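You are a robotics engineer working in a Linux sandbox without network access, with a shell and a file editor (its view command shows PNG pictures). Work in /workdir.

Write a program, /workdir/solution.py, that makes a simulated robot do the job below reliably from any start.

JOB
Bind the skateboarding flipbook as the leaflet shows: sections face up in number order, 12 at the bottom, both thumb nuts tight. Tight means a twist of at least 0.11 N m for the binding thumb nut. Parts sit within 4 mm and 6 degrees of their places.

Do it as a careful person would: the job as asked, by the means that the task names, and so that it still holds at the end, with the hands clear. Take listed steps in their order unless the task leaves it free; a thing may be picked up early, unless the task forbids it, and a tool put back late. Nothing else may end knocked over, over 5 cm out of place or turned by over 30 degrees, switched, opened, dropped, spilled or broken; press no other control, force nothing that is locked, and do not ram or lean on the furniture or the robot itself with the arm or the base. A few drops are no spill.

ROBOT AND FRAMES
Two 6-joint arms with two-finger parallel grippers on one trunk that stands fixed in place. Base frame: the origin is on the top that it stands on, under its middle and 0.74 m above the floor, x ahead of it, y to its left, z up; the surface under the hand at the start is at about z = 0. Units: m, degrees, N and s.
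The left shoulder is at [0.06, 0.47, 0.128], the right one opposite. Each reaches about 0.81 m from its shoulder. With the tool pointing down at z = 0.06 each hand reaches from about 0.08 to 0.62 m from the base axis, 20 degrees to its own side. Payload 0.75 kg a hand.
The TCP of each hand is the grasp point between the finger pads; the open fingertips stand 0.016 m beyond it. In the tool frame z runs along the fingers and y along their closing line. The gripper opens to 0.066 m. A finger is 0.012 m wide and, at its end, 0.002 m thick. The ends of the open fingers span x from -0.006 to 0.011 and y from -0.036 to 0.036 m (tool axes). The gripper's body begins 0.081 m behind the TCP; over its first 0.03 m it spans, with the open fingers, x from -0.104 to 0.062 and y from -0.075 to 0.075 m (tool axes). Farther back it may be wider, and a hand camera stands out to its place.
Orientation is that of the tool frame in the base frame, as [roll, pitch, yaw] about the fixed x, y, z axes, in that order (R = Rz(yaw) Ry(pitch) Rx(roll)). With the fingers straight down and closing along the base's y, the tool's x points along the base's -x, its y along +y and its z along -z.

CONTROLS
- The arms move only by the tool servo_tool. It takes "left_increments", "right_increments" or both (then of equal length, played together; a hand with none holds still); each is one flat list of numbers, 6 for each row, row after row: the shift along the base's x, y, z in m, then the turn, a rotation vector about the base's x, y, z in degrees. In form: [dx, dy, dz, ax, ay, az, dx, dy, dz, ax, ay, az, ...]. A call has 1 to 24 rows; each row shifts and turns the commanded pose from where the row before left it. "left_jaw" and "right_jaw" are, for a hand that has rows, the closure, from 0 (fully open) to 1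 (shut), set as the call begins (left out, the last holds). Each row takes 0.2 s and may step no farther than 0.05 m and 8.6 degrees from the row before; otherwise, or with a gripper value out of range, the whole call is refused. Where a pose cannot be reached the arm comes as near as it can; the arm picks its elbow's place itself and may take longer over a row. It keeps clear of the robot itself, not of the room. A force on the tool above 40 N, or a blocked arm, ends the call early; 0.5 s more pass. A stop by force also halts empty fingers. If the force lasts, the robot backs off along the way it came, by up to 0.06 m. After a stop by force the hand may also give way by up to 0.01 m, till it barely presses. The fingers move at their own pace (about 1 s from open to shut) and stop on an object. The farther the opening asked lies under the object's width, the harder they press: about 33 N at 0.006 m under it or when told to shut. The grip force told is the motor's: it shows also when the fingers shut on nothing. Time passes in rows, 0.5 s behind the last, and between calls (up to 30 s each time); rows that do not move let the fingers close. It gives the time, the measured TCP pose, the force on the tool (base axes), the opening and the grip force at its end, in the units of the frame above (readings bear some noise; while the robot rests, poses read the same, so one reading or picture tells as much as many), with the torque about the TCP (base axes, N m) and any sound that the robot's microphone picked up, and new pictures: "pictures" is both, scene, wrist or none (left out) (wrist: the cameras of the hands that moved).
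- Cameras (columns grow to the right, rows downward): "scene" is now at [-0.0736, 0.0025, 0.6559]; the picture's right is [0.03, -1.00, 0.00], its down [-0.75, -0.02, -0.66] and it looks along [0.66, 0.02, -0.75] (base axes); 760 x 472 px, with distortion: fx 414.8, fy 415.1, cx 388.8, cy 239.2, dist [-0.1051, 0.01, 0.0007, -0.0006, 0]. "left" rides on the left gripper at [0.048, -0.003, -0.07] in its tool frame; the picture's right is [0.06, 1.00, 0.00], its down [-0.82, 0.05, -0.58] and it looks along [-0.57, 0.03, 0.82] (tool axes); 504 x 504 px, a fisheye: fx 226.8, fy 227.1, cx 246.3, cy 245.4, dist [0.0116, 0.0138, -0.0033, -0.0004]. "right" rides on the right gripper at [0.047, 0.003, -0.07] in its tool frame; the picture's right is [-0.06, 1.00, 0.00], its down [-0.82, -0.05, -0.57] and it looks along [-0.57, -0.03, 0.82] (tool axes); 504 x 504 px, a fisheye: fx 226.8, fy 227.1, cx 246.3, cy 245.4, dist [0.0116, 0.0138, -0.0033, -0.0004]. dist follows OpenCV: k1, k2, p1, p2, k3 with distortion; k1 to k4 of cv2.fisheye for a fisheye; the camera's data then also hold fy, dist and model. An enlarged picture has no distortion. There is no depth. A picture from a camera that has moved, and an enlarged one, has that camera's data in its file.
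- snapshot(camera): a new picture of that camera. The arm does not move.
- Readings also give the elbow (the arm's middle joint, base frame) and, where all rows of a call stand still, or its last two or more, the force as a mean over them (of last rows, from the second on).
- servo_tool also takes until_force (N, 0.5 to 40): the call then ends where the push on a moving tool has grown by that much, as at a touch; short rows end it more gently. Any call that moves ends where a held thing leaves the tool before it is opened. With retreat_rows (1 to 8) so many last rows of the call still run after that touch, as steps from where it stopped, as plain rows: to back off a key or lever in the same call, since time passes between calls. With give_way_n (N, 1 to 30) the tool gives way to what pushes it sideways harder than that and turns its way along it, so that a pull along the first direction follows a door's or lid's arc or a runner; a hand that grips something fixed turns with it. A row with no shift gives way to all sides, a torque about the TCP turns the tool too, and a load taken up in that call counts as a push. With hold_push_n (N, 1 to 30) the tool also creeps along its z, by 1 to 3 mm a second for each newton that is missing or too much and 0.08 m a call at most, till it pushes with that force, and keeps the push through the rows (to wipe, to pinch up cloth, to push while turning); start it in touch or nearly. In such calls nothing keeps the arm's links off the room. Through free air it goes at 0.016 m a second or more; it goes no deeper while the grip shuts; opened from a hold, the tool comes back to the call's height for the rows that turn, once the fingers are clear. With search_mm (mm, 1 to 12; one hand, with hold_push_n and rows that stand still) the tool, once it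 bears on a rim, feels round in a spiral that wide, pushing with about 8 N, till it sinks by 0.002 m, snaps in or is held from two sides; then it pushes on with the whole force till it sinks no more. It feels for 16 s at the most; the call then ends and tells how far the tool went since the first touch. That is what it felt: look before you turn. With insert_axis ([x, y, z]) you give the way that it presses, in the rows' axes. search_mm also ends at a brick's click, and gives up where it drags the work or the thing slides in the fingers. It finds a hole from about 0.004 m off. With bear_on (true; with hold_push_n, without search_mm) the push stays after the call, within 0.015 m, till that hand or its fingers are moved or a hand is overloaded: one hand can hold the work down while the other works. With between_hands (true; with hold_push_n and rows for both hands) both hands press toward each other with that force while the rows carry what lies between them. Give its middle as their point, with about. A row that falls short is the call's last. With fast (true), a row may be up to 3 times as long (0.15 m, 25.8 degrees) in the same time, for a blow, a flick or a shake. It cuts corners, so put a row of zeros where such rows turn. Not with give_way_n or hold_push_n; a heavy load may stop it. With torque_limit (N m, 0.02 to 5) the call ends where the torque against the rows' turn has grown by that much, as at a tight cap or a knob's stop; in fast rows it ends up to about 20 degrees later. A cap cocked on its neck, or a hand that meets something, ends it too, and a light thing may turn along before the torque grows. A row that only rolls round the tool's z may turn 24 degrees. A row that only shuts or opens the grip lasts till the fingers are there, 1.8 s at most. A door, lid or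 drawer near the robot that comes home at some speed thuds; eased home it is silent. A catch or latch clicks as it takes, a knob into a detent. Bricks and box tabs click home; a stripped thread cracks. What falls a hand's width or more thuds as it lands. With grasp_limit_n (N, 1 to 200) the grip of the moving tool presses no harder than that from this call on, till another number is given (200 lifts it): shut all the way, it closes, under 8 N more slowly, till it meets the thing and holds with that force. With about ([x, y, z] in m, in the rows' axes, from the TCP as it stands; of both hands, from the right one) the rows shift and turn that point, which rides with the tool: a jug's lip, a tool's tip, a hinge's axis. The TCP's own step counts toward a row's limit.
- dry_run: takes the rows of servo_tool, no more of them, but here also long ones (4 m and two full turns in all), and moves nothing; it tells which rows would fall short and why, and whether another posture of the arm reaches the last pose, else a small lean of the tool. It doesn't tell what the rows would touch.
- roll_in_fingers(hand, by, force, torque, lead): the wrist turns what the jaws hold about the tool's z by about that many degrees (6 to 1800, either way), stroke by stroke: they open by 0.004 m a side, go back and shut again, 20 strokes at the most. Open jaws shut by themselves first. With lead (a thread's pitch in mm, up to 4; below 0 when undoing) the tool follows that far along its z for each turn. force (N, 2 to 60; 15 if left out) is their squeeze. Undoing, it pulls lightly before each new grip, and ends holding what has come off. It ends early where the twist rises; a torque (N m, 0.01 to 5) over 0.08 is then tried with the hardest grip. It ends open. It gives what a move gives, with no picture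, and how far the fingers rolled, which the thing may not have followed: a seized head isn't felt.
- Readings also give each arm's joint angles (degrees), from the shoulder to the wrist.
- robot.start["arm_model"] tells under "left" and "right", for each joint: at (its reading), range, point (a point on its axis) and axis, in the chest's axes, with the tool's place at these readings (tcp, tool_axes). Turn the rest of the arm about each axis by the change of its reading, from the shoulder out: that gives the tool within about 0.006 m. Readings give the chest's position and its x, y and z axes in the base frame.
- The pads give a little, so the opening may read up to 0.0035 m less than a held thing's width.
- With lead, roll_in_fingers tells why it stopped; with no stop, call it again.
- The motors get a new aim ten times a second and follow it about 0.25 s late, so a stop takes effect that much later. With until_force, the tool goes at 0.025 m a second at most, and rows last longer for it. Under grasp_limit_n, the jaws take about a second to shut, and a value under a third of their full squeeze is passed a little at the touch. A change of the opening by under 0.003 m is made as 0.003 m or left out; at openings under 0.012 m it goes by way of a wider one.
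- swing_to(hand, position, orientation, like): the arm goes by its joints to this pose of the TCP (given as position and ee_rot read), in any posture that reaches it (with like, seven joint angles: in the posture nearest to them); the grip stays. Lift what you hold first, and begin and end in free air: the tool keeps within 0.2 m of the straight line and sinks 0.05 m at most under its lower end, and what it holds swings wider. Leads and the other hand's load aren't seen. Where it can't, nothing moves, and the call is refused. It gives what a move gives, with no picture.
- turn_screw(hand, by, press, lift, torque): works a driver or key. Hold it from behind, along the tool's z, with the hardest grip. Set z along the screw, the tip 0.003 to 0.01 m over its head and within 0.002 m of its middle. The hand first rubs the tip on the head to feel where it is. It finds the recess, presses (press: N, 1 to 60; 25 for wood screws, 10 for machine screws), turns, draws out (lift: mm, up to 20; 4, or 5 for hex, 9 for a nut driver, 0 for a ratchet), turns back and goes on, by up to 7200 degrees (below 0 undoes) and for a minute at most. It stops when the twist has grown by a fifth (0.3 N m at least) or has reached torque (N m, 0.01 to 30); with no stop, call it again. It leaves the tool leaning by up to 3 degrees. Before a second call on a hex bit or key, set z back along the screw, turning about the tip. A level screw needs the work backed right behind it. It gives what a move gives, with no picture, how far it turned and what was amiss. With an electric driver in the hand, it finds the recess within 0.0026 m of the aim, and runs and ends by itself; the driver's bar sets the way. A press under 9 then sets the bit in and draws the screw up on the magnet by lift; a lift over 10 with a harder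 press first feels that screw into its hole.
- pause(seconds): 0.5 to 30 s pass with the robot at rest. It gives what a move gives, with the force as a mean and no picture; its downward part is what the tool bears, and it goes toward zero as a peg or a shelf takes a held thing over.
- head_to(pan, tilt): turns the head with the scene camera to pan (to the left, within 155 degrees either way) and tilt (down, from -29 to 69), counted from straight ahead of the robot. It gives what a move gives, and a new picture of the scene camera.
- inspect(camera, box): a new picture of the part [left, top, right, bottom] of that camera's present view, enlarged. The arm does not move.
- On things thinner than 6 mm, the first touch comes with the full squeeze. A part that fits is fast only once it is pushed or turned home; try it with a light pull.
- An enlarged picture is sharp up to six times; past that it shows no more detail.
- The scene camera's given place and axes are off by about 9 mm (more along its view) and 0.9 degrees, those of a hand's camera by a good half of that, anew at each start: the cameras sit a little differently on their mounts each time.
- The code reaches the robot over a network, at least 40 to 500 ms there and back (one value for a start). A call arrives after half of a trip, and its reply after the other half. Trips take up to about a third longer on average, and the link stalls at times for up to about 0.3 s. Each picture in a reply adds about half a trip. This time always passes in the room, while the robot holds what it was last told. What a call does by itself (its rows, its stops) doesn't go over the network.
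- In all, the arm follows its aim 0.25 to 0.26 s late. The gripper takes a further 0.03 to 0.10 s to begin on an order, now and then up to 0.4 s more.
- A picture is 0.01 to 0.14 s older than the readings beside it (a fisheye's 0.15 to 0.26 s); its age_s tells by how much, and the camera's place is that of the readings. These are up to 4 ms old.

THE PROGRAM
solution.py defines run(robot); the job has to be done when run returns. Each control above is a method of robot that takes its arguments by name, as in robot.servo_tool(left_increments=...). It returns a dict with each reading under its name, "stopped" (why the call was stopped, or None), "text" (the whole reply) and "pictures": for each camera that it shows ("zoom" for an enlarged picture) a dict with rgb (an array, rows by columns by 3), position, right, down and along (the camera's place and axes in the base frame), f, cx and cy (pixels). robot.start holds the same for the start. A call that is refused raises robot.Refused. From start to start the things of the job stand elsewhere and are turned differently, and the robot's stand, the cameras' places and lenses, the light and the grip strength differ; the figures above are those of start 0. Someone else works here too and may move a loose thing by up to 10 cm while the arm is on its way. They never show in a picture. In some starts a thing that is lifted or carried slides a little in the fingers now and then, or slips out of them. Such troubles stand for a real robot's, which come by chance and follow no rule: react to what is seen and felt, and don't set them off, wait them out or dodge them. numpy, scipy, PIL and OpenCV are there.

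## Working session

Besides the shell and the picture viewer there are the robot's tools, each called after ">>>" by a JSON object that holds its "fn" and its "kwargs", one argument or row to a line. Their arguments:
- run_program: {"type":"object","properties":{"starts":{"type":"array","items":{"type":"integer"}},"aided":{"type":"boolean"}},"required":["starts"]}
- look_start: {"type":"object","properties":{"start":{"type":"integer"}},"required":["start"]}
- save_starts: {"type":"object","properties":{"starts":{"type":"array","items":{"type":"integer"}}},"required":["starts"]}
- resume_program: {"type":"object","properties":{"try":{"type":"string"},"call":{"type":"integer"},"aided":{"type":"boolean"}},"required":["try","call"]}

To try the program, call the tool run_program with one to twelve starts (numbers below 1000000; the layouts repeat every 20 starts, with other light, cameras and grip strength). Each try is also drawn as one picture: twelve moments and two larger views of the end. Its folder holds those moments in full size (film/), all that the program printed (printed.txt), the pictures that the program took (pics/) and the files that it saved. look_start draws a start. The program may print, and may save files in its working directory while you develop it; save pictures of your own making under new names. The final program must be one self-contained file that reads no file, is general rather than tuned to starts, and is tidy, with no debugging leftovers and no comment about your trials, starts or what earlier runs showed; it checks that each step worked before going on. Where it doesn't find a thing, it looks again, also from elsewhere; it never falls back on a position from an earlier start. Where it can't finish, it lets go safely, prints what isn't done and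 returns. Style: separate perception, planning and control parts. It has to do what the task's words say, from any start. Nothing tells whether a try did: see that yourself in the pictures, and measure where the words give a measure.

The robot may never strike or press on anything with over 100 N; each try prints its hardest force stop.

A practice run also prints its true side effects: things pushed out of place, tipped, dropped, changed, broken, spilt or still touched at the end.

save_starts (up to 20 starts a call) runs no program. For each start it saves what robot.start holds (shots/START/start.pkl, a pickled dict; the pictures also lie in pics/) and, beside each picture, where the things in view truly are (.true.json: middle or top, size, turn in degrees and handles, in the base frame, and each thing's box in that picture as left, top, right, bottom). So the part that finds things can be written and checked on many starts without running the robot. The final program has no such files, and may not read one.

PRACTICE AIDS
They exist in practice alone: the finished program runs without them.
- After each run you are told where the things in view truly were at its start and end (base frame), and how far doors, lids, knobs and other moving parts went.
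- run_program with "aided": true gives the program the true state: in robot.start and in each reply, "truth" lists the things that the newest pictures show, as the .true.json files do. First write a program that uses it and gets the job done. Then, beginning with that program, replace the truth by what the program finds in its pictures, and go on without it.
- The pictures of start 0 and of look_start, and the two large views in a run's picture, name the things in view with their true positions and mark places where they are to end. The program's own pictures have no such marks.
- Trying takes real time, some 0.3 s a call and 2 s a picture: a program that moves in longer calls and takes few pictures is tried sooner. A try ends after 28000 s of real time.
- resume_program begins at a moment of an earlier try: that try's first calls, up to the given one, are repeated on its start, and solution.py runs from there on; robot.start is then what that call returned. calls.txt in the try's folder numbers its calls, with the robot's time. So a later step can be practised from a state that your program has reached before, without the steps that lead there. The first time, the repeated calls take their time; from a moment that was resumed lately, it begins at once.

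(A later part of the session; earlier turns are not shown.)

```bash
cd /workdir && wc -l src/*.py && cat src/h_job.py
```

```text
   159 src/a_geometry.py
    70 src/b_kinematics.py
   219 src/c_control.py
   216 src/d_edges.py
    78 src/dev.py
   209 src/e_survey.py
   232 src/f_close.py
   136 src/g2_arms.py
   246 src/g_plan.py
   572 src/h_job.py
     1 src/state.py
    19 src/x1.py
    28 src/x2.py
    34 src/x3.py
    25 src/x4.py
    15 src/x5.py
  2259 total
# ---------------------------------------------------------------- the job

ROUNDS = 14  # of looking and trying, before a part is given up
MOST_STROKES = 45


class Part:
    def __init__(self, name, shape, number=None):
        self.name, self.shape, self.number = name, shape, number
        self.home = self.pose = None  # as it was laid out on its pad, and where it was last

    @property
    def pad(self):
        """Points that cover the top of its pad."""
        return footprint(self.home.moved(-Z * self.shape.thickness), self.shape, 1.5 * MM, PAD_SHARE)

    @property
    def at_home(self):
        shift = self.pose.outer(self.shape.middle) - self.home.outer(self.shape.middle)
        return aside(shift) < min(20 * MM, self.shape.length / 3) and shift[2] > -6 * MM and self.pose.tilt < 4


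class Scene:
    """What is known of the things on the table, and the looking that keeps it true."""

    def __init__(self, robot, arms):
        self.head, self.arms = Head(robot), arms
        self.loose = [Part(f"section {n}", SECTION, n) for n in reversed(NUMBERS)]  # in the order of binding
        self.loose += [Part("front cover", COVER), Part("spine bar", BAR)]
        self.bound, self.pads, self.jig = [], None, None
        self.nuts, self.tight_nuts = [], []  # the tops of the loose ones, and of those on the posts
        self.decoys = []  # places where what looked like a nut from afar was none
        self.posts, self.balances = {}, {}  # the posts as each hand sees them, and the colour gains of its camera
        self.stack_top = JIG_FLOOR

    def survey(self):
        """Finds the jig and all the parts with the head."""
        self.arms.park()
        if not any(self.read_layout(view) for view in self.head.overviews()):
            raise Unfinished("the jig and the parts aren't all to be seen")
        for part in self.loose:
            part.home = part.pose
        self.pads = np.vstack([part.pad for part in self.loose])

    def read_layout(self, view):
        head, rough = self.head, view.parts(SECTION)
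        if len(rough) != len(NUMBERS):
            return False
        cameras = [head.look_closely(pose.outer(SECTION.middle)) for pose in rough]
        view = head.straighten(cameras, rough)
        better, jig = view.parts(SECTION), view.jig()
        if jig is None or len(better) != len(rough):
            return False
        poses = [head.measure(camera, min(better, key=lambda other: aside(other.p - pose.p)), SECTION, 0.01)
                 for camera, pose in zip(cameras, rough)]
        scores = np.array([read_number(camera, pose) for camera, pose in zip(cameras, poses)])
        for found, number in zip(*linear_sum_assignment(-scores[:, ::-1])):
            self.loose[number].pose = poses[found]
        self.jig = level([*jig.outer(-SECTION.middle)[:2], POST_TOP], np.median([pose.yaw for pose in poses]))
        for part in self.loose[len(NUMBERS):]:
            found = view.strays(part.shape, self.outlines(part), 1)
            if not found:
                return False
            pose = level([*found[0].p[:2], PAD_TOP + part.shape.thickness], found[0].yaw)
            part.pose = head.measure(head.look_closely(pose.outer(part.shape.middle)), pose, part.shape, 0.01)
        self.nuts = self.free_nuts(view)
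        return True

    def calibrate(self, hand):
        """Learns where a hand and its camera truly are from views of the sections, and finds the posts."""
        sections = [part.pose for part in self.loose if part.shape is SECTION]
        sightings, mounts = [], []
        self.arms.park(but=hand)
        views = calibration_poses(hand, np.mean([pose.outer(SECTION.middle) for pose in sections], 0))
        for pose in views + [pose.moved([-0.02, 0.02, 0.02]) for pose in views]:
            hand.travel(pose, rest=2)
            camera = hand.look()
            mount, agreed = locate_fingers(camera)
            if agreed > 0.8:
                mounts.append(hand.told_mount.to(mount))
            place = locate_camera(camera, sections)
            if place is not None:
                sightings.append((camera.q, place))
                self.balances[hand] = mat_balance(camera.rgb + 4)
            if len(sightings) >= len(views) and len(mounts) > 2:
                break
        if len(sightings) < 3 or not mounts:
            raise Unfinished(f"the {hand.side} hand's camera can't be calibrated")
        hand.chain, hand.mount = fit_arm(hand, sightings, hand.told_mount.moved(*np.split(np.median(mounts, 0), 2)))
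        for shift in np.array([[0, -20, 25], [10, 0, 35], [-10, -35, 45]]) * MM:
            hand.travel(grip_pose(hand, self.jig.moved(shift)), rest=2)
            self.posts[hand] = find_posts(hand.look_closely(self.jig.p), self.jig, 20 * MM)
            if self.posts[hand] is not None:
                log("posts", hand.side, self.jig.to(self.posts[hand]) / UNITS)
                return
        raise Unfinished("the posts aren't to be seen")

    def place_for(self, hand, part):
        """A part's pose on top of the stack."""
        return self.posts[hand].moved(Z * (self.stack_top + part.shape.thickness - POST_TOP))

    def homes_for(self, part):
        """A part's poses on the free pads that fit it."""
        return [other.home for other in [part] + self.bound if other.shape.length == part.shape.length]

    def outlines(self, but):
        """The corners of the jig, the stack and the other loose parts."""
        book = [self.jig.moved(Z * (z - POST_TOP)).outer(SECTION.corners(border))
                for z, border in ((PAD_TOP, 14 * MM), (self.stack_top, 4 * MM))]
        others = [part for part in self.loose if part.pose and part is not but]
        return book + [part.pose.outer(part.shape.corners(3 * MM)) for part in others]

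    def obstacles(self, but=None):
        """Points on top of what is in the way of the fingers."""
        points = [self.pads, self.jig.outer(HOLES)]
        points += [footprint(part.pose, part.shape, 0) for part in self.loose if part is not but]
        points += [footprint(self.jig.moved(Z * (z - POST_TOP)), SECTION, border)
                   for z, border in ((JIG_RIM, 10 * MM), (self.stack_top, 0))]
        return np.vstack(points + [nut + grid(*[around(7, 7)] * 2, 0) * MM for nut in self.nuts + self.tight_nuts])

    def guesses(self, part):
        """Where a part may be: where it was last, else wherever the head sees its like."""
        yield level(part.pose.p, part.pose.yaw)
        self.arms.park()
        for view in self.head.overviews():
            yield from [spine_ahead(self.head.look_closely(pose.outer(part.shape.middle)), pose, part.shape)
                        for pose in view.strays(part.shape, self.outlines(part), 2)]
            self.arms.park()

    def seek(self, part):
        """Finds a part anew. Returns the hand that saw it."""
        for guess in self.guesses(part):
            above = level([*guess.p[:2], POST_TOP], guess.yaw)
            grips = part_grips(self.arms.hands, above, above)
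            try:
                hand, lean = self.arms.choose(grips, lambda *grip: [viewing_pose(*grip, above)])
            except Unfinished:
                continue
            self.arms.hover(hand, viewing_pose(hand, lean, above), opening=FULL_OPENING)
            heights = [5 * MM, 13 * MM, 21 * MM]
            if aside(guess.outer(part.shape.middle) - self.jig.outer(SECTION.middle)) < 100 * MM:
                heights += list(np.arange(JIG_RIM, POST_TOP + 8 * MM, 8 * MM))
            camera = hand.look()
            keep("seek", camera, guess=guess, name=part.name, heights=heights, truth=tr(part.name))
            log("SEEK", part.name, guess.outer(part.shape.middle) / MM, round(guess.yaw), tr(part.name))
            if lies_in_place(camera, self.place_for(hand, part), part):
                part.pose = self.place_for(hand, part)
                return hand
            rough = seek_bar(camera, guess) if part.shape is BAR else seek_card(camera, guess, part, heights)
            if rough:
                camera = hand.look_closely(rough[0].outer(part.shape.middle), 60 if part.shape is BAR else 110)
                keep("seek2", camera, guess=rough[0], name=part.name, truth=tr(part.name))
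                pose = refine_lying(camera, rough, part.shape)
                if pose is not None:
                    part.pose = pose
                    return hand
        raise Unfinished(f"the {part.name} is nowhere to be seen face up")

    def free_nuts(self, view):
        """The tops of the nuts that lie on the mat or on the book."""
        tops = []
        for pixel in (view.camera.project(place) for place in view.nuts()):
            high = view.camera.on_plane(pixel, self.stack_top + NUT_HEIGHT / 2)
            if not (np.abs(self.jig.inner(high) - SECTION.middle) < SECTION.corners()[0] - SECTION.middle)[:2].all():
                tops.append(view.camera.on_plane(pixel, MAT_TOP + 0.7 * NUT_HEIGHT) + Z * 0.3 * NUT_HEIGHT)
            elif aside(self.jig.outer(HOLES) - high).min() > 15 * MM:
                tops.append(high + Z * (NUT_HEIGHT / 2 - BAR.thickness))
        log("nuts", np.array(tops) / MM)
        return tops

    def view_nut(self, top, skip=0):
        """Takes a hand to where its camera sees a nut with this top. Returns the hand."""
        hand, tool = self.arms.choose(nut_views(self.arms.hands, top, self.obstacles()), lambda _, tool: [tool], skip)
        self.arms.hover(hand, tool, opening=FULL_OPENING)
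        return hand

    def views_for_nuts(self):
        """Top views from the hand at work, then from the head, then from all round the book."""
        for hand in self.arms.busy:
            yield TopView(hand.look(), hand.pose.p, (0.18, 0.18))
        self.arms.park()
        yield from self.head.overviews()
        for corner in self.jig.outer(SECTION.corners(30 * MM)) * [1, 1, 0] + Z * JIG_FLOOR:
            yield TopView(self.view_nut(corner).look(), corner, (0.18, 0.18))

    def seek_nuts(self, count):
        """Finds so many loose nuts anew."""
        self.nuts = []
        for view in self.views_for_nuts():
            keep("nuts", view.camera)
            tops = [top for top in self.free_nuts(view) if all(aside(top - decoy) > 12 * MM for decoy in self.decoys)]
            self.nuts += [top for top in tops if all(aside(top - known) > 25 * MM for known in self.nuts)]
            if len(self.nuts) >= count:
                return
        self.decoys = []

    def examine_nut(self, top):
        """The pose of a loose nut, however it lies, with its top about here. Or None."""
        obstacles = self.obstacles()
        floors = {MAT_TOP, *obstacles[aside(obstacles - top) < 15 * MM, 2].round(3)}
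        floors |= {self.stack_top - BAR.thickness} if max(floors) > JIG_RIM + 3 * MM else set()
        for skip in (0, 4, 9):
            hand = self.view_nut(top, skip)
            camera = hand.look_closely(top, 45)
            keep("examine", camera, top=Pose(top), floors=list(floors), truth=watch.nuts)
            nut = seek_nut(camera, top + NUT_MIDDLE, floors, self.balances[hand])
            log("  truth", watch.nuts)
            if nut is not None:
                return nut
        self.decoys.append(top)
        return None

    def free_spots(self):
        """Places on the mat, midway between two of the sections' empty pads, with nothing near them."""
        pads, obstacles = [part.pad.mean(0) for part in self.bound if part.shape is SECTION], self.obstacles()
        spots = [np.r_[(a + b)[:2] / 2, MAT_TOP] for a, b in combinations(pads, 2) if aside(a - b) < 150 * MM]
        return [spot for spot in spots if aside(obstacles - spot).min() > 35 * MM]


class Stacker:
    """Threads the flat parts over the posts."""

    def __init__(self, arms, scene):
        self.arms, self.scene = arms, scene

    def stack(self, part):
        scene, failed_picks = self.scene, 0
        watch.held = part.name  # dev
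        for _ in range(ROUNDS):
            at_home, threaded = part.at_home, False
            hand, *grip = (self.choose_grip if at_home else self.choose_stray_grip)(part, failed_picks)
            log("==", part.name, hand.side, grip[0] if at_home else ("STRAY", part.pose.inner(grip[0].p) / MM), watch.n, watch.clock)
            try:
                if not at_home:
                    failed_picks = 0 if self.bring_home(hand, *grip, part) else failed_picks + 1
                elif self.pick(hand, *grip, part):
                    threaded = self.thread(hand, part)
                else:
                    failed_picks += 1
            except Slipped:
                part.pose = hand.load
                log("SLIPPED", watch.n, part.pose.p / MM, tr(part.name))
            self.arms.let_go(hand, FULL_OPENING)
            if threaded:
                hand.hold()
                part.pose = scene.place_for(hand, part)
                camera = hand.look()
                keep("done", camera, name=part.name, posts=scene.posts[hand], top=scene.stack_top)
                threaded = lies_in_place(camera, part.pose, part)
            if not threaded:
                log("FAILED", hand.opening, tr(part.name))
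                holes = scene.posts[scene.seek(part)].inner(part.pose.outer(HOLES))
                threaded = aside(holes - HOLES).max() < 3.5 * MM and holes[:, 2].max() < -MM
            if threaded:
                log("done", tr(part.name))
                scene.loose.remove(part)
                scene.bound.append(part)
                scene.stack_top += part.shape.thickness
                return
        raise Unfinished(f"the {part.name} won't go over the posts")

    def choose_grip(self, part, skip):
        pose, jig = level(part.pose.p, part.pose.yaw), self.scene.jig

        def poses_of(hand, lean):
            return way_between(grip_pose(hand, pose, lean), at_height(grip_pose(hand, jig, lean), JIG_FLOOR))

        return self.arms.choose(part_grips(self.arms.hands, pose, jig), poses_of, skip)

    def choose_stray_grip(self, part, skip):
        choices = stray_grips(self.arms.hands, part, self.scene.homes_for(part), self.scene.obstacles(but=part))
        return self.arms.choose(choices, lambda _, grip, release, *rest: way_between(grip, release), 3 * skip)

    def bring_home(self, hand, grip, release, home, width, part):
        """Lays a stray part on a pad, where the fingers can get round it. Returns whether it was taken."""
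        clear = at_height(grip, part.pose.outer(part.shape.corners())[:, 2].max() + 6 * MM)
        self.arms.hover(hand, clear.moved(Z * 20 * MM), opening=opening_for(width))
        hand.close_in(clear, grip.moved(Z * 3 * MM), MM, 0)
        if not self.arms.take(hand, part.pose, grip, width, 15, 5 * MM):
            return False
        self.arms.let_go(hand, opening_for(width), release)
        part.pose = part.home = home
        return True

    def pick(self, hand, lean, part):
        """Takes a part up from its pad. Returns whether it is in the hand."""
        part.pose = level(part.pose.p, part.pose.yaw)
        self.arms.hover(hand, grip_pose(hand, part.pose, lean).moved(Z * 35 * MM), opening=FULL_OPENING)
        for _ in range(4):
            camera = hand.look()
            pose = fit_lying(camera, part.pose, part.shape)
            if pose is None:
                keep("absent", camera, part=part.pose, name=part.name)
                return False
            log("card", part.pose.to(pose) / UNITS)
            part.pose, grip = pose, grip_pose(hand, pose, lean, part.shape.grip_depth)
            clear = at_height(grip, pose.p[2] + 4 * MM)
            if np.linalg.norm(hand.miss(clear)[:3]) > 3 * MM or aside(hand.miss(clear)) > 1.8 * MM:
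                hand.settle(clear, 1.2 * MM)
            else:
                break
        return part.at_home and self.arms.take(hand, part.pose, grip, PART_WIDTH, 15)

    @staticmethod
    def check_load(hand, part, closely=True):
        """Finds the held part anew in the fingers. Returns the picture, or None if it isn't found."""
        camera = hand.look_closely(hand.load.p) if closely else hand.look()
        keep("look", camera, held=hand.held, name=part.name)
        held = fit_held(camera, hand.held, part.shape) or fit_held(camera, hand.held, part.shape, 12, 36)
        hand.held = held or hand.held
        return held and camera

    def thread(self, hand, part):
        """Lowers a held part over the posts and lets it go. Returns whether it came so far."""
        scene, shape, taken = self.scene, part.shape, hand.held

        def tool_for(clearance, back=0.0):
            return scene.posts[hand] @ Pose([0, -back, shape.thickness + clearance]) @ hand.held.inverse()

        def well_held(camera):
            return camera is not None and np.linalg.norm(taken.to(hand.held)[3:]) < 16

        if not well_held(self.check_load(hand, part, closely=False)):
            return False
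        fault("carry", hand)  # dev
        self.arms.hover(hand, tool_for(20 * MM, 22 * MM))
        for _ in range(5):
            hand.approach(tool_for(5 * MM, 22 * MM))
            fault("beside", hand)  # dev
            camera = self.check_load(hand, part)
            if not well_held(camera):
                return False
            known, posts = scene.posts[hand], find_posts(camera, scene.posts[hand], 5 * MM)
            if posts is not None and abs(posts.p[2] - known.p[2]) < 3 * MM:
                log("posts", known.to(posts) / UNITS, posts.p / MM)
                scene.posts[hand] = level(posts.p + Z * 0.6 * (known.p - posts.p), posts.yaw)
            hand.travel(tool_for(14 * MM), rest=0)
            fault("over", hand)  # dev
            down, stack_top = tool_for(-4.5 * MM), scene.place_for(hand, part).p[2] - shape.thickness
            down = at_height(down, max(finger_height(down), stack_top - 1.5 * MM))
            if hand.close_in(tool_for(3 * MM), down, 0.5 * MM, 2 * MM) < np.inf:
                log("on", hand.miss(down) / UNITS, hand.reply[hand.side + "_contact_force"])
                if self.check_load(hand, part) is None:
                    return False
                sunk = scene.posts[hand].p[2] + shape.thickness - hand.load.outer(HOLES)[:, 2]
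                log("sunk", sunk / MM, tr(part.name))
                if sunk.mean() > 2.3 * MM and sunk.min() > 1.8 * MM:
                    low = stack_top + max(0, JIG_RIM - 2 * MM - scene.stack_top)
                    hand.sink(at_height(hand.pose, min(finger_height(hand.pose), low)), 0)
                    hand.hold(4, opening=FULL_OPENING)
                    return True
            log("RETRY")
            hand.travel(hand.pose.moved(Z * 20 * MM), step=6 * MM)
            hand.regain_aim()
            hand.travel(tool_for(20 * MM, 22 * MM), rest=0)
        return False


class Fastener:
    """Screws the thumb nuts onto the posts."""

    def __init__(self, arms, scene):
        self.arms, self.scene = arms, scene
        self.bare = list(HOLES)  # the posts without a tight nut
        self.drivers = []  # of the tight ones

    def fasten(self):
        """Gets one more nut tight."""
        scene, hole, tried = self.scene, self.bare[0], []
        watch.held = None  # dev
        for _ in range(ROUNDS):
            if len(scene.nuts) < len(self.bare):
                scene.seek_nuts(len(self.bare))
            nut = scene.examine_nut(scene.nuts.pop(0)) if scene.nuts else None
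            if nut is None:
                continue
            failures = sum(np.linalg.norm(nut.p - place) < 4 * MM for place in tried)
            tried.append(nut.p)
            if nut.tilt > 15:
                self.turn_over(nut, failures)
            elif self.bring_nut(nut.p, hole, failures):
                driver = self.driver_for(hole)
                if self.tighten(driver):
                    self.drivers.append(driver)
                    scene.tight_nuts.append(scene.jig.outer(self.bare.pop(0)) + Z * NUT_HEIGHT)
                    return
        raise Unfinished("no nut could be set on a post")

    def retighten(self):
        """Tries the first nut again, now that the second one presses on the stack too."""
        driver = self.drivers[0]
        driver.stops = 1
        log("RETIGHTEN")
        if not self.tighten(driver):
            raise Unfinished("the first nut isn't to be seen on its post")

    def turn_over(self, nut, skip):
        """Lays a toppled nut on a free spot, more nearly upright."""
        scene, arms = self.scene, self.arms

        def poses_of(hand, grip, width, laying, spot):
            return way_between(grip, holding_pose(spot + Z * NUT_RADIUS, laying))

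        ways = turning_ways(arms.hands, nut, scene.free_spots(), scene.obstacles())
        hand, grip, width, laying, spot = arms.choose(ways, poses_of, skip)
        log("TURNOVER", hand.side, nut.R[:, 2], grip.R[:, 2], laying[:, 2], (laying @ grip.R.T @ nut.R)[:, 2], spot, finger_height(grip), watch.n)
        arms.hover(hand, grip.moved(Z * 35 * MM), opening=width + NUT_PLAY)
        for _ in range(3):
            hand.settle(grip.moved(Z * 21 * MM), 0.8 * MM)
            camera = hand.look_closely(nut.p, 60)
            keep("lying", camera, guess=nut)
            seen, agreed = fit_lying_nut(camera, nut, 7)
            log("  lying nut", round(agreed, 2), nut.to(seen) / UNITS)
            if agreed > 0.6 and is_brass(camera, seen, scene.balances[hand]):
                nut, grip = seen, grip.moved((seen.outer(NUT_MIDDLE) - nut.outer(NUT_MIDDLE)) * [1, 1, 0])
            if aside(hand.miss(grip)) < 1.3 * MM or not hand.aim_known:
                break
        with suppress(Slipped):
            if arms.take(hand, nut, grip, width, 20):
                axes = laying @ hand.held.R
                release = Pose(spot + Z * (nut_depth(axes) - MM), axes) @ Pose(-NUT_MIDDLE) @ hand.held.inverse()
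                hand.travel(aloft(Pose(spot, upright(laying))), rest=0)
                arms.let_go(hand, NUT_OPENING, release)
                log("  laid", watch.n, watch.nuts)
                scene.nuts.insert(0, spot + Z * NUT_HEIGHT)
                return
        arms.let_go(hand, width + NUT_PLAY)

    @staticmethod
    def see_nut(hand, guess, reach=6, rise=4.5, tilt=10):
        camera = hand.look_closely(guess.p, 60)
        keep("nut", camera, guess=guess)
        return fit_nut(camera, guess, reach, rise, tilt)

    def bring_nut(self, top, hole, skip):
        """Takes an upright nut to a post. Returns whether it left the hand there."""
        post = self.scene.jig.outer(hole)

        def poses_of(hand, axes):
            return way_between(nut_grip_pose(top, axes), nut_grip_pose(post + Z * NUT_HEIGHT, axes))

        hand, axes = self.arms.choose(nut_grips(self.arms.hands, top, post, self.scene.obstacles()), poses_of, skip)
        log("== nut", hand.side, axes[:, 0], watch.n, watch.clock)
        try:
            mounted = self.pick(hand, axes, top) and self.set_on_post(hand, hole)
        except Slipped:
            log("SLIPPED", watch.n, watch.nuts)
            mounted = aside(hand.load.p - post) < 10 * MM
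        self.arms.let_go(hand, NUT_OPENING)
        return mounted

    def pick(self, hand, axes, top):
        """Takes a nut up. Returns whether it is in the hand."""
        self.arms.hover(hand, nut_grip_pose(top, axes).moved(Z * 30 * MM), opening=NUT_OPENING + 4 * MM)
        for reach in (9, 3, 3, 3):
            nut = self.see_nut(hand, level(top), reach, 1, 0.3)
            if nut is None:
                return False
            top, grip = nut.p, nut_grip_pose(nut.p, axes)
            clear = at_height(grip, top[2] + 4 * MM)
            if np.linalg.norm(hand.miss(clear)[:3]) > 3 * MM or aside(hand.miss(clear)) > 1.3 * MM:
                hand.settle(clear, 0.8 * MM)
            else:
                break
        return self.arms.take(hand, nut, grip, NUT_WIDTH, 20)

    def check_load(self, hand):
        """Finds the held nut anew in the fingers. Returns whether it is found."""
        nut = self.see_nut(hand, hand.load) or self.see_nut(hand, hand.load, 9, 9, 25)
        hand.held = hand.pose.inverse() @ nut if nut else hand.held
        return nut is not None

    def set_on_post(self, hand, hole):
        """Sets the held nut on a post, whose thread catches it, and lets go. Returns whether it came so far."""
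        post = self.scene.posts[hand].outer(hole)

        def tool_for(clearance, back=0.0):
            tool = level(post + Z * (NUT_HEIGHT + clearance), hand.load.yaw) @ hand.held.inverse()
            return tool.moved(-back * unit(tool.R[:, 0] * [1, 1, 0]))

        if not self.check_load(hand):
            return False
        fault("nut carry", hand)  # dev
        self.arms.hover(hand, tool_for(22 * MM, 20 * MM))
        for back, clearance in np.array([[20, 8], [26, 14], [20, 8], [16, 20]]) * MM:
            hand.approach(tool_for(clearance, back))
            fault("nut beside", hand)  # dev
            camera = hand.look_closely(post, 90)
            keep("post", camera, post=level(post))
            tip = find_post(camera, post, 5 * MM)
            log("post", tip is not None and (tip - post) / MM)
            if not self.check_load(hand):
                return False
            if tip is None:
                continue
            post = tip
            hand.travel(tool_for(22 * MM), rest=0)
            for _ in range(3):
                if hand.close_in(tool_for(9 * MM), tool_for(4 * MM), 0.5 * MM, 0) == np.inf:
                    break
                miss, (step, left) = hand.miss(tool_for(0)), hand.onward_step(tool_for(0))
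                log("on", miss / UNITS, left / UNITS, watch.nuts)
                if miss[2] > -1.5 * MM or (aside(miss) < 1.5 * MM and aside(left) < 0.7 * MM):
                    hand.play([hand.aim + step * share for share in (0.5, 1)] + [hand.aim + step + 0.7 * PRESS] * 4)
                    log("pressed", hand.miss(tool_for(0)) / UNITS, watch.nuts)
                    hand.play([hand.aim - 0.7 * PRESS] * 2)
                    hand.hold(2, opening=NUT_OPENING)
                    return True
        return False

    def driver_for(self, hole):
        """A driver with the hand that best reaches a post."""
        tops = {hand: posts.outer(hole) + Z * NUT_HEIGHT for hand, posts in self.scene.posts.items()}

        def poses_of(hand):
            grip = driving_pose(hand, tops[hand])
            return [aloft(grip), grip.moved(-Z * 5 * MM)]

        hand, = self.arms.choose(best_first((reach_to_spare(hand, poses_of(hand)), hand) for hand in tops), poses_of)
        return NutDriver(hand, tops[hand])

    def tighten(self, driver):
        """Turns the nut on a post down till two strokes in a row find it tight. Returns False if none is on it."""
        hand, tops, unseen = driver.hand, [], 0
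        self.arms.hover(hand, driving_pose(hand, driver.top).moved(Z * 22 * MM), opening=NUT_OPENING)
        for _ in range(MOST_STROKES):
            nut = self.see_nut(hand, level(driver.top))
            unseen = unseen + 1 if nut is None else 0
            if unseen > 2:
                return False
            if nut is None:
                hand.travel(driving_pose(hand, driver.top).moved((Z * 22 + (-1) ** unseen * 6) * MM), rest=2)
                continue
            if not tops and nut.tilt > 2 and aside(nut.p - driver.top) > 2.5 * MM:  # the thread hasn't caught it
                log("LOOSE", nut.p - driver.top, nut.tilt, watch.nuts)
                self.scene.nuts.insert(0, nut.p)
                return False
            if driver.stops > 1 and nut.tilt < 2.5:
                log("TWIST", watch.nuts, tr("spine bar"))
                return True
            if nut.tilt < 2.5 or not tops:
                tops.append(nut.p)
            driver.top = np.r_[np.median(tops[-5:], 0)[:2], np.median(tops[-3:], 0)[2]]
            driver.stroke()
        raise Unfinished("a nut doesn't come tight")


def run(robot):
    watch(robot)  # dev
    arms = Arms(robot)
    scene = Scene(robot, arms)
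    stacker, fastener = Stacker(arms, scene), Fastener(arms, scene)
    try:
        scene.survey()
        for hand in arms.hands:
            scene.calibrate(hand)
        while scene.loose:
            save_state(arms, scene, fastener)  # dev
            stacker.stack(scene.loose[0])
        while fastener.bare:
            save_state(arms, scene, fastener)  # dev
            fastener.fasten()
        fastener.retighten()
    except Exception as error:  # whatever it is, the hands still have to let go and get clear
        import traceback; log(traceback.format_exc())  # dev
        undone = [part.name for part in scene.loose] + ["thumb nut"] * len(fastener.bare)
        print(f"Stopped: {error}. Not done: {', '.join(undone) or 'the last check of the first nut'}.")
        for hand in arms.hands:
            arms.let_go(hand, min(hand.opening + 10 * MM, FULL_OPENING))
    finally:  # dev
        dump()  # dev
    arms.park()
```

```bash
cd /workdir && cat src/c_control.py src/g2_arms.py
```

```text
# ---------------------------------------------------------------- control: one arm

FRICTION = np.array([0.15, 1.0, 0.3, 0.2, 0.3, 0.2])  # degrees by which a joint trails its aim
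SAG = np.array([0, -1.2, -0.35, 0, 0.2, 0])  # degrees by which the aim has to lead against gravity
RUN_UP = np.array([1.0, 3.5, 2.0, 1.5, -2.5, 1.5])  # joint travel of an approach from above
RUN_UP_PROFILE = (0.6, 1, 0.5, 0.15, 0, 0)
ONWARD = np.sign(RUN_UP)
STOP_SHORT = np.array([0.35, 0.9, 0.8, 0.4, -1.2, 0.6])
CARE = np.array([0.15 * MM, 0.15 * MM, 0.6 * MM, 0.6, 0.4, 0.3])  # misses that count alike
SHOULDER, SPIN = np.eye(6)[[1, 5]]
TIPS = Pose(np.array([3.5, 0, 14.3]) * MM)
FULL_OPENING = 66 * MM


def near(miss, within):
    return aside(miss) < within and abs(miss[2]) < 2.5 * within and np.abs(miss[3:5]).max() < 1.5 and abs(miss[5]) < 0.8


class Hand:
    """One arm with its gripper and camera. Poses are true ones, by the calibrated chain."""

    def __init__(self, robot, side):
        self.robot, self.side = robot, side
        self.nominal, self.chain = Chain(side), Chain(side)
        self.take(robot.start)
        self.aim, self.aim_known = self.q + SAG, False
        self.sag = SAG  # as it has been found lately
        self.lens = self.told_mount = self.mount = None
        self.held = self.held_width = None  # the pose in the tool frame of what it carries

    def take(self, reply):
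        self.reply = reply
        axes = Rotation.from_euler("xyz", reply[self.side + "_ee_rot"], degrees=True).as_matrix()
        self.reading = Pose(reply[self.side + "_position"], axes)
        self.q = self.nominal.joints(self.reading)
        self.opening = reply[self.side + "_grip_width"]
        return reply

    @property
    def pose(self):
        return self.chain.tool(self.q)

    @property
    def load(self):
        return self.pose @ self.held

    def play(self, aims, opening=None, **options):
        """Runs through joint aims, one row each. Returns whether it was stopped on the way."""
        rows, last = [], self.nominal.tool(self.aim)
        for aim in aims:
            pose = self.nominal.tool(aim)
            step = last.to(pose)
            parts = int(max(np.linalg.norm(step[:3]) / 0.048, np.linalg.norm(step[3:]) / 8.4)) + 1
            rows += [step / parts] * parts
            last = pose
        if opening is not None:
            options[self.side + "_jaw"] = float(np.clip(1 - opening / FULL_OPENING, 0, 1))
            self.held_width = None
        plant(self, aims)  # dev
        for first in range(0, len(rows), 24):
            options[self.side + "_increments"] = np.ravel(rows[first:first + 24]).tolist()
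            if self.take(self.robot.servo_tool(**options))["stopped"]:
                break
        self.aim = np.array(aims[-1])
        plant(self, None)  # dev
        halted = bool(self.reply["stopped"]) or np.abs(self.aim - self.q).max() > 7
        if halted:
            log("HALT", self.side, self.aim - self.q)
            self.aim, self.aim_known = self.q + SAG, False
        if self.held_width and self.opening < self.held_width - 4 * MM:
            self.held_width = None
            raise Slipped
        return halted

    def regain_aim(self):
        """Sets the robot's commanded pose outright, where it isn't known or has drifted. Only for free air."""
        if self.aim_known and np.abs(self.sag - SAG).max() < 1.2:
            return
        log("REGAIN", self.side, self.sag - SAG)
        aim = np.clip(self.q + SAG, JOINT_LOW + 1, JOINT_HIGH - 1)
        told = self.nominal.tool(aim)
        angles = Rotation.from_matrix(told.R).as_euler("xyz", degrees=True)
        try:
            self.take(self.robot.swing_to(hand=self.side, position=told.p.tolist(), orientation=angles.tolist(),
                                          like=np.insert(aim, 2, 0).tolist()))
            self.aim, self.sag, self.aim_known = aim, SAG, not self.reply["stopped"]
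        except self.robot.Refused:
            log("REFUSED")
            self.aim_known = False

    def hold(self, rows=1, opening=None, **options):
        return self.play([self.aim] * rows, opening, **options)

    def line(self, start, pose, step):
        """Joint angles along the straight tool path from given joint angles to a pose."""
        first = self.chain.tool(start)
        way = first.to(pose)
        spin = self.chain.joints(pose)[5] - start[5]
        count = int(max(np.linalg.norm(way[:3]), np.linalg.norm(way[3:]) / 180, abs(spin) / 180) / step) + 1
        return [np.r_[self.chain.joints(first.moved(*np.split(way * share, 2)))[:5], start[5] + spin * share]
                for share in np.arange(1, count + 1) / count]

    def travel(self, *poses, step=0.04, rest=1, **options):
        """Moves through free air along straight lines, good to a few millimetres."""
        path = [self.q]
        for pose in poses:
            path += self.line(path[-1], pose, step)
        leads = FRICTION * np.clip(np.diff(path, axis=0) / 0.3, -1, 1)
        aims = [q + self.sag + lead for q, lead in zip(path, [0.7 * leads[0], *leads])]
        return self.play(aims + aims[-1:] * rest, **options)

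    def can_reach(self, poses):
        """Whether the robot would let the tool go through these poses, with its run-up and its lead."""
        aims = [self.aim]
        for pose, share in product(poses, (-1, 0.6)):
            aim = self.chain.joints(pose) + SAG + share * RUN_UP
            aims += list(np.linspace(aims[-1], aim, int(abs(aim[5] - aims[-1][5]) / 90) + 2)[1:])
        told = [self.nominal.tool(q) for q in aims]
        rows = np.ravel([a.to(b) for a, b in zip(told, told[1:])]).tolist()
        try:
            text = self.robot.dry_run(**{self.side + "_increments": rows})["text"]
        except self.robot.Refused:
            return False
        log("  dry", text[:150]) if "fall short" in text else None
        return "fall short" not in text

    def approach(self, pose):
        """Backs off upward and comes back to just short of the pose, each joint from its usual side."""
        goal = self.chain.joints(pose) - STOP_SHORT
        aim = goal + self.sag + FRICTION * ONWARD
        stopped = self.play([aim - RUN_UP * share for share in RUN_UP_PROFILE])
        if not stopped:
            self.sag = 0.6 * self.sag + 0.4 * (self.aim - self.q - FRICTION * ONWARD)
        return stopped

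    def miss(self, pose):
        """What is left to go to a tool pose: shift of the finger tips, and turn."""
        return (self.pose @ TIPS).to(pose @ TIPS)

    def onward_step(self, pose):
        """The joint step toward a pose that reverses no joint, and what it leaves to go."""
        jacobian = self.chain.jacobian(self.q)
        jacobian[:3] += np.radians(np.cross(jacobian[3:].T, self.pose.R @ TIPS.p)).T
        miss = self.miss(pose)
        size = nnls(jacobian * ONWARD / CARE[:, None], miss / CARE)[0]
        return size * ONWARD, miss - jacobian @ (size * ONWARD)

    def creep(self, pose, share=1.0, **options):
        """Goes on toward a near pose without crossing any joint's friction band."""
        step = self.onward_step(pose)[0] * share
        count = int(np.linalg.norm(self.miss(pose)[:3]) / (3 * MM)) + 1
        return self.play([self.aim + step * min(k / count, 1) for k in range(1, count + 2)], **options)

    def sink(self, pose, push=5 * MM, **options):
        """Creeps down to a pose; where something bears the tool, it leads by at most so much."""
        lead = 0.0
        for _ in range(5):
            gap = -self.miss(pose)[2]
            if gap < 0.6 * MM or lead > push or self.creep(pose, **options):
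                break
            lead = max(0.0, lead - self.miss(pose)[2])
        return -self.miss(pose)[2]

    def settle(self, pose, within=0.5 * MM):
        """Brings the finger tips to rest on a pose, from above and ready to go on down."""
        for _ in range(4):
            if self.approach(pose):
                return False
            for _ in range(7):
                miss, left = self.miss(pose), self.onward_step(pose)[1]
                if near(miss, within):
                    return True
                if not near(left, within * 0.8):
                    break
                if self.creep(pose, 0.85):
                    return False
        return near(self.miss(pose), 2 * within)

    def close_in(self, over, goal, within, push=5 * MM):
        """Settles over a goal and, if that is well aimed, sinks to it. Returns how far it stays above."""
        for _ in range(2):
            if self.settle(over, within) or aside(self.miss(over)) < 2.5 * within:
                return self.sink(goal, push)
        return np.inf

    def spin(self, degrees):
        """Turns the last joint alone, clockwise as seen from behind the tool."""
        count = int(abs(degrees) / 8.3) + 1
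        return self.play([self.aim + SPIN * self.chain.sign * degrees * k / count for k in range(1, count + 1)])

    @property
    def twist(self):
        """The torque read against such a turn."""
        return -self.reading.R[:, 2] @ self.reply[self.side + "_ft_torque"]

    def camera(self, picture):
        camera = Camera(picture)
        camera.q = self.nominal.joints(camera.given @ self.told_mount.inverse())
        camera.tool = self.chain.tool(camera.q)
        camera.pose = camera.tool @ self.mount
        camera.opening = self.opening
        return camera

    def look(self):
        if self.told_mount is None:
            self.hold(2, pictures="wrist")
            picture = self.reply["pictures"][self.side]
            self.lens = Camera(picture)
            self.told_mount = self.mount = self.reading.inverse() @ self.lens.given
            return self.camera(picture)
        return self.camera(self.robot.snapshot(camera=self.side)["pictures"][self.side])

    def look_closely(self, point, half=120):
        """An enlarged picture round a point, of twice so many of the camera's pixels across."""
        middle = np.clip(self.lens.project(point, self.pose @ self.mount), half, len(self.lens.rgb) - half)
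        reply = self.robot.inspect(camera=self.side, box=np.r_[middle - half, middle + half].tolist())
        return self.camera(reply["pictures"]["zoom"])


# ---------------------------------------------------------------- control: taking, laying down, screwing

PRESS = np.array([0, 0.55, 0.3, 0, 0, 0])  # joint leads that bear straight down with some newtons
EASE = -0.8 * SHOULDER  # takes back the lead with which the hand has come down
SEATED_TWIST, AIMED_TWIST, PROVING_TWIST = 0.06, 0.145, 0.125  # N m beyond the twist of free running


class Arms:
    """Both hands, of which one at a time works over the mat."""

    def __init__(self, robot):
        self.hands = [Hand(robot, "left"), Hand(robot, "right")]
        self.busy = set(self.hands)
        self.origins = {}  # the tool pose in which each hand last took something

    @staticmethod
    def rise(hand):
        """Goes up to carrying height, slowly at first."""
        if finger_height(hand.pose) < CARRY_HEIGHT - 20 * MM:
            hand.travel(hand.pose.moved(Z * 15 * MM), step=6 * MM, rest=0)
        if finger_height(hand.pose) < CARRY_HEIGHT - 5 * MM:
            hand.travel(aloft(hand.pose), rest=0)
        hand.regain_aim()

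    def park(self, but=None):
        for hand in self.hands:
            if hand in self.busy and hand is not but:
                self.rise(hand)
                hand.travel(parking_pose(hand))
        self.busy = {but} - {None}

    def hover(self, hand, pose, **options):
        """Takes a hand across at carrying height and down to a pose."""
        self.park(but=hand)
        self.rise(hand)
        hand.travel(aloft(pose), pose, rest=2, **options)

    def choose(self, choices, poses_of, skip=0):
        """The best choice (a hand first) whose poses the robot lets that hand go through, but for so many."""
        possible = []
        for choice in choices:
            self.park(but=choice[0])
            if choice[0].can_reach(poses_of(*choice)):
                possible.append(choice)
            if len(possible) > skip:
                break
        if not possible:
            raise Unfinished("a thing lies out of reach")
        return possible[skip % len(possible)]

    def take(self, hand, thing, grip, width, force, within=2.5 * MM):
        """Sinks round a thing from just above it, grips and lifts it. Returns whether that worked."""
        gap = hand.sink(grip) if aside(hand.miss(grip)) < within else np.inf
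        log("down", hand.miss(grip) / UNITS)
        if gap > within:
            return False
        hand.hold(6, opening=0, grasp_limit_n=force)
        if abs(hand.opening - width) > 3 * MM:
            log("MISGRIP", hand.opening)
            return False
        hand.held, hand.held_width, self.origins[hand] = hand.pose.inverse() @ thing, hand.opening, hand.pose
        fault("lift", hand)  # dev
        return not hand.travel(aloft(grip), rest=2)

    def let_go(self, hand, opening, tool=None):
        """Lays down what a hand may hold, in this tool pose or where it was taken; opens and rises."""
        if hand.held_width:
            tool = tool or self.origins[hand]
            with suppress(Slipped):
                self.hover(hand, tool.moved(Z * 30 * MM))
                hand.settle(tool.moved(Z * 10 * MM), 1.2 * MM)
                hand.sink(tool, 0)
        hand.hold(4, opening=opening)
        self.rise(hand)


class NutDriver:
    """Turns a nut down its post, stroke by stroke, with an upright hand that bears on it."""

    def __init__(self, hand, top):
        self.hand, self.top = hand, top  # of the nut
        self.free_twists, self.drift = [], np.zeros(3)
        self.seated, self.stops = False, 0  # stops: strokes in a row that ended on a tight nut

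    def surround(self, grip):
        """Sinks round the nut. Returns whether the fingers are well placed."""
        hand = self.hand
        aimed = grip.moved(self.drift)
        gap = hand.close_in(aimed.moved(Z * 11 * MM), aimed, 0.7 * MM, 0)
        hand.play([hand.aim + EASE] * 2)
        miss = hand.miss(grip)[:3]
        if gap < np.inf:
            self.drift[:2] += 0.3 * miss[:2].clip(-MM, MM)
        log("around", watch.n, miss / MM, [n for n in watch.nuts if n[0][2] > .05][:2], tr("spine bar"))
        return aside(miss) < 1.6 * MM and abs(miss[2]) < 2 * MM

    def turn(self, lowest):
        """Turns the gripped nut for one stroke, or till it is tight. Returns whether it is."""
        hand, turned, twists = self.hand, 0, []
        zs = []  # dev
        aimed, tight = PROVING_TWIST if self.stops else AIMED_TWIST, False
        while turned < STROKE and not tight:
            step = 5 if self.seated else 12
            turned += step
            if hand.spin(step) or finger_height(hand.pose) < lowest:
                log("  TOO LOW or halted")
                break
            zs.append((finger_height(hand.pose) - lowest) / MM)  # dev
            twist = hand.twist - (np.median(self.free_twists) if len(self.free_twists) > 4 else 0.04)
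            if self.seated:
                twists.append(twist)
                slipping = len(twists) > 14 and np.mean(twists[-6:]) > PROVING_TWIST
                tight = slipping or (len(twists) > 2 and np.mean(twists[-3:]) > aimed)
                self.seated = self.stops > 0 or len(twists) < 6 or np.mean(twists[-3:]) > 0.6 * SEATED_TWIST
            else:
                self.free_twists.append(hand.twist)
                self.seated, twists = twist > SEATED_TWIST, []
        log("  turned", turned, tight, np.round(twists, 2), np.round(self.free_twists[-10:], 2), "z", np.round(zs[:1] + zs[-1:], 1), hand.reply[hand.side + "_contact_force"])
        return tight

    def stroke(self):
        """Grips the nut, turns it, lets go and comes up."""
        hand, top = self.hand, self.top
        grip = driving_pose(hand, top)
        if self.surround(grip):
            hand.hold(2, opening=0, grasp_limit_n=200)
            if abs(hand.opening - NUT_WIDTH) < 2.5 * MM and not hand.play([hand.aim - EASE + PRESS] * 2):
                self.stops = self.stops + 1 if self.turn(top[2] - NUT_HEIGHT + 1.5 * MM) else 0
            if hand.aim_known:
                hand.play([hand.aim - PRESS] * 2)
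            hand.hold(2, opening=NUT_OPENING)
        hand.travel(at_height(hand.pose, top[2] + 12 * MM), step=7 * MM)
        hand.regain_aim()
        hand.travel(at_height(grip, top[2] + 12 * MM), step=0.046)
```

```bash
cd /workdir && awk '$2>1400 && $2<1720' runs/045_start40500/calls.txt | awk '{printf "%s:%s:%s%s  ", $1,$2,substr($4,1,5), ($5!=""? " " $5 $6 $7:"")} END{print ""}' | fold -w 220; ls runs/045_start40500/pics | tail -150 | tr '\n' ' '; grep -n -i "stop\|force" runs/045_start40500/calls.txt | head
```

```text
1031:1400.5:servo  1032:1401.5:servo  1033:1403.3:servo  1034:1405.2:servo  1035:1406.2:servo  1036:1407.8:servo  1037:1408.9:servo  1038:1410.1:servo  1039:1411.1:servo  1040:1412.2:servo  1041:1413.2:servo  1042:1414.2
:servo  1043:1415.3:servo  1044:1416.3:servo  1045:1417.3:servo  1046:1418.3:servo  1047:1419.4:servo  1048:1420.4:servo  1049:1421.4:servo  1050:1422.5:servo  1051:1423.5:servo  1052:1424.3:servo  1053:1425.2:servo  105
4:1426.0:servo  1055:1426.8:servo  1056:1427.7:servo  1057:1428.5:servo  1058:1429.3:servo  1059:1430.1:servo  1060:1431.0:servo  1061:1431.8:servo  1062:1432.7:servo  1063:1433.6:servo  1064:1434.4:servo  1065:1435.2:se
rvo  1066:1436.2:servo  1067:1437.5:servo  1068:1439.3:servo  1069:1444.7:servo  1070:1446.2:servo  1071:1446.3:inspe  1072:1448.4:servo  1073:1450.2:servo  1074:1451.2:servo  1075:1453.1:servo  1076:1454.9:servo  1077:1
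456.0:servo  1078:1457.0:servo  1079:1458.8:servo  1080:1460.7:servo  1081:1461.7:servo  1082:1463.5:servo  1083:1465.3:servo  1084:1466.4:servo  1085:1468.0:servo  1086:1469.0:servo  1087:1470.3:servo  1088:1471.3:servo
  1089:1472.1:servo  1090:1473.0:servo  1091:1473.8:servo  1092:1474.8:servo  1093:1476.5:servo  1094:1478.1:servo  1095:1479.6:servo  1096:1479.7:inspe  1097:1480.2:dry_r  1098:1481.2:servo  1099:1486.6:servo  1100:1489
.1:servo  1101:1489.2:inspe  1102:1493.2:dry_r  1103:1496.6:servo  1104:1496.7:inspe  1105:1498.7:servo  1106:1500.5:servo  1107:1501.5:servo  1108:1501.6:inspe  1109:1503.5:servo  1110:1506.0:servo  1111:1507.8:servo  1
112:1507.9:inspe  1113:1510.2:servo  1114:1512.0:servo  1115:1512.1:inspe  1116:1512.3:inspe  1117:1513.6:servo  1118:1515.5:servo  1119:1517.3:servo  1120:1518.3:servo  1121:1520.2:servo  1122:1521.8:servo  1123:1522.8:
servo  1124:1524.0:servo  1125:1525.9:servo  1126:1527.9:servo  1127:1529.7:servo  1128:1531.5:servo  1129:1532.6:servo  1130:1534.4:servo  1131:1536.2:servo  1132:1538.0:servo  1133:1539.9:servo  1134:1540.9:servo  1135
:1542.1:servo  1136:1544.0:servo  1137:1545.8:servo  1138:1546.8:servo  1139:1548.7:servo  1140:1550.7:servo  1141:1552.5:servo  1142:1554.4:servo  1143:1555.4:servo  1144:1557.2:servo  1145:1559.1:servo  1146:1560.1:ser
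vo  1147:1561.1:servo  1148:1562.2:servo  1149:1563.4:servo  1150:1565.4:servo  1151:1565.5:inspe  1152:1565.7:inspe  1153:1568.2:servo  1154:1568.3:inspe  1155:1568.5:inspe  1156:1570.6:servo  1157:1570.7:inspe  1158:15
70.9:inspe  1159:1572.2:servo  1160:1573.1:swing  1161:1575.5:servo  1162:1577.4:servo  1163:1579.1:servo  1164:1582.1:servo  1165:1583.8:servo  1166:1585.2:servo  1167:1586.5:servo  1168:1587.3:swing  1169:1587.5:snaps 
 1170:1587.7:dry_r  1171:1588.9:servo  1172:1590.7:servo  1173:1590.8:inspe  1174:1593.2:dry_r  1175:1593.3:dry_r  1176:1593.4:dry_r  1177:1593.5:dry_r  1178:1593.6:dry_r  1179:1594.7:servo  1180:1599.5:servo  1181:1599.
6:inspe  1182:1601.8:dry_r  1183:1602.0:dry_r  1184:1602.1:dry_r  1185:1602.2:dry_r  1186:1602.3:dry_r  1187:1602.5:dry_r  1188:1602.6:dry_r  1189:1602.7:dry_r  1190:1602.8:dry_r  1191:1603.0:dry_r  1192:1604.0:servo  11
93:1609.4:servo  1194:1610.5:servo  1195:1610.6:inspe  1196:1612.8:dry_r  1197:1613.9:servo  1198:1619.3:servo  1199:1623.7:servo  1200:1623.8:inspe  1201:1626.2:dry_r  1202:1626.3:dry_r  1203:1626.4:dry_r  1204:1626.5:d
ry_r  1205:1626.6:dry_r  1206:1627.7:servo  1207:1632.5:servo  1208:1632.6:inspe  1209:1635.1:dry_r  1210:1635.2:dry_r  1211:1635.3:dry_r  1212:1635.5:dry_r  1213:1635.6:dry_r  1214:1635.7:dry_r  1215:1635.8:dry_r  1216:
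1635.9:dry_r  1217:1636.0:dry_r  1218:1636.2:dry_r  1219:1637.2:servo  1220:1642.6:servo  1221:1643.7:servo  1222:1643.8:inspe  1223:1646.1:snaps  1224:1647.3:servo  1225:1652.8:servo  1226:1655.8:servo  1227:1656.9:head
_  1228:1657.3:dry_r  1229:1660.4:servo  1230:1660.5:inspe  1231:1662.7:dry_r  1232:1662.8:dry_r  1233:1663.0:dry_r  1234:1663.1:dry_r  1235:1663.2:dry_r  1236:1664.2:servo  1237:1669.1:servo  1238:1669.2:inspe  1239:167
1.5:dry_r  1240:1671.6:dry_r  1241:1671.8:dry_r  1242:1671.9:dry_r  1243:1672.0:dry_r  1244:1672.1:dry_r  1245:1672.2:dry_r  1246:1672.3:dry_r  1247:1672.4:dry_r  1248:1672.6:dry_r  1249:1673.6:servo  1250:1679.0:servo  
1251:1680.1:servo  1252:1680.2:inspe  1253:1682.5:dry_r  1254:1683.5:servo  1255:1688.9:servo  1256:1691.8:servo  1257:1691.9:inspe  1258:1694.2:dry_r  1259:1694.3:dry_r  1260:1694.5:dry_r  1261:1694.6:dry_r  1262:1694.7
:dry_r  1263:1695.7:servo  1264:1700.8:servo  1265:1700.9:inspe  1266:1703.2:dry_r  1267:1703.3:dry_r  1268:1703.5:dry_r  1269:1703.6:dry_r  1270:1703.7:dry_r  1271:1703.8:dry_r  1272:1703.9:dry_r  1273:1704.0:dry_r  127
4:1704.2:dry_r  1275:1704.3:dry_r  1276:1705.3:servo  1277:1710.7:servo  1278:1712.7:servo  1279:1712.8:inspe  1280:1715.2:snaps  1281:1715.5:dry_r  1282:1716.5:servo  1283:1718.2:servo  1284:1718.3:inspe  
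303_right.json 303_right.png 304_zoom.json 304_zoom.png 308_right.json 308_right.png 312_right.json 312_right.png 317_right.json 317_right.png 320_zoom.json 320_zoom.png 330_zoom.json 330_zoom.png 337_right.json 337_right.png 342_left.json 342_left.png 345_left.json 345_left.png 350_left.json 350_left.png 354_zoom.json 354_zoom.png 374_zoom.json 374_zoom.png 381_left.json 381_left.png 384_left.json 384_left.png 387_left.json 387_left.png 393_left.json 393_left.png 396_zoom.json 396_zoom.png 402_zoom.json 402_zoom.png 409_left.json 409_left.png 414_right.json 414_right.png 417_right.json 417_right.png 422_right.json 422_right.png 432_right.json 432_right.png 433_zoom.json 433_zoom.png 453_right.json 453_right.png 454_zoom.json 454_zoom.png 457_right.json 457_right.png 460_right.json 460_right.png 465_right.json 465_right.png 469_zoom.json 469_zoom.png 478_zoom.json 478_zoom.png 485_right.json 485_right.png 489_left.json 489_left.png 493_left.json 493_left.png 497_left.json 497_left.png 501_zoom.json 501_zoom.png 509_zoom.json 509_zoom.png 516_left.json 516_left.png 521_right.json 521_right.png 526_right.json 526_right.png 530_right.json 530_right.png 533_zoom.json 533_zoom.png 544_zoom.json 544_zoom.png 549_zoom.json 549_zoom.png 580_zoom.json 580_zoom.png 587_right.json 587_right.png 590_right.json 590_right.png 594_right.json 594_right.png 599_right.json 599_right.png 604_zoom.json 604_zoom.png 611_zoom.json 611_zoom.png 617_right.json 617_right.png 621_left.json 621_left.png 625_left.json 625_left.png 630_left.json 630_left.png 634_zoom.json 634_zoom.png 649_zoom.json 649_zoom.png 655_left.json 655_left.png 659_zoom.json 659_zoom.png 662_zoom.json 662_zoom.png 669_zoom.json 669_zoom.png 674_zoom.json 674_zoom.png 677_zoom.json 677_zoom.png 678_zoom.json 678_zoom.png 710_zoom.json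 710_zoom.png 756_zoom.json 756_zoom.png 793_zoom.json 793_zoom.png 826_zoom.json 826_zoom.png 872_zoom.json 872_zoom.png 890_zoom.json 890_zoom.png 924_zoom.json 924_zoom.png 935_zoom.json 935_zoom.png 973_zoom.json 973_zoom.png 981_zoom.json 981_zoom.png 
```

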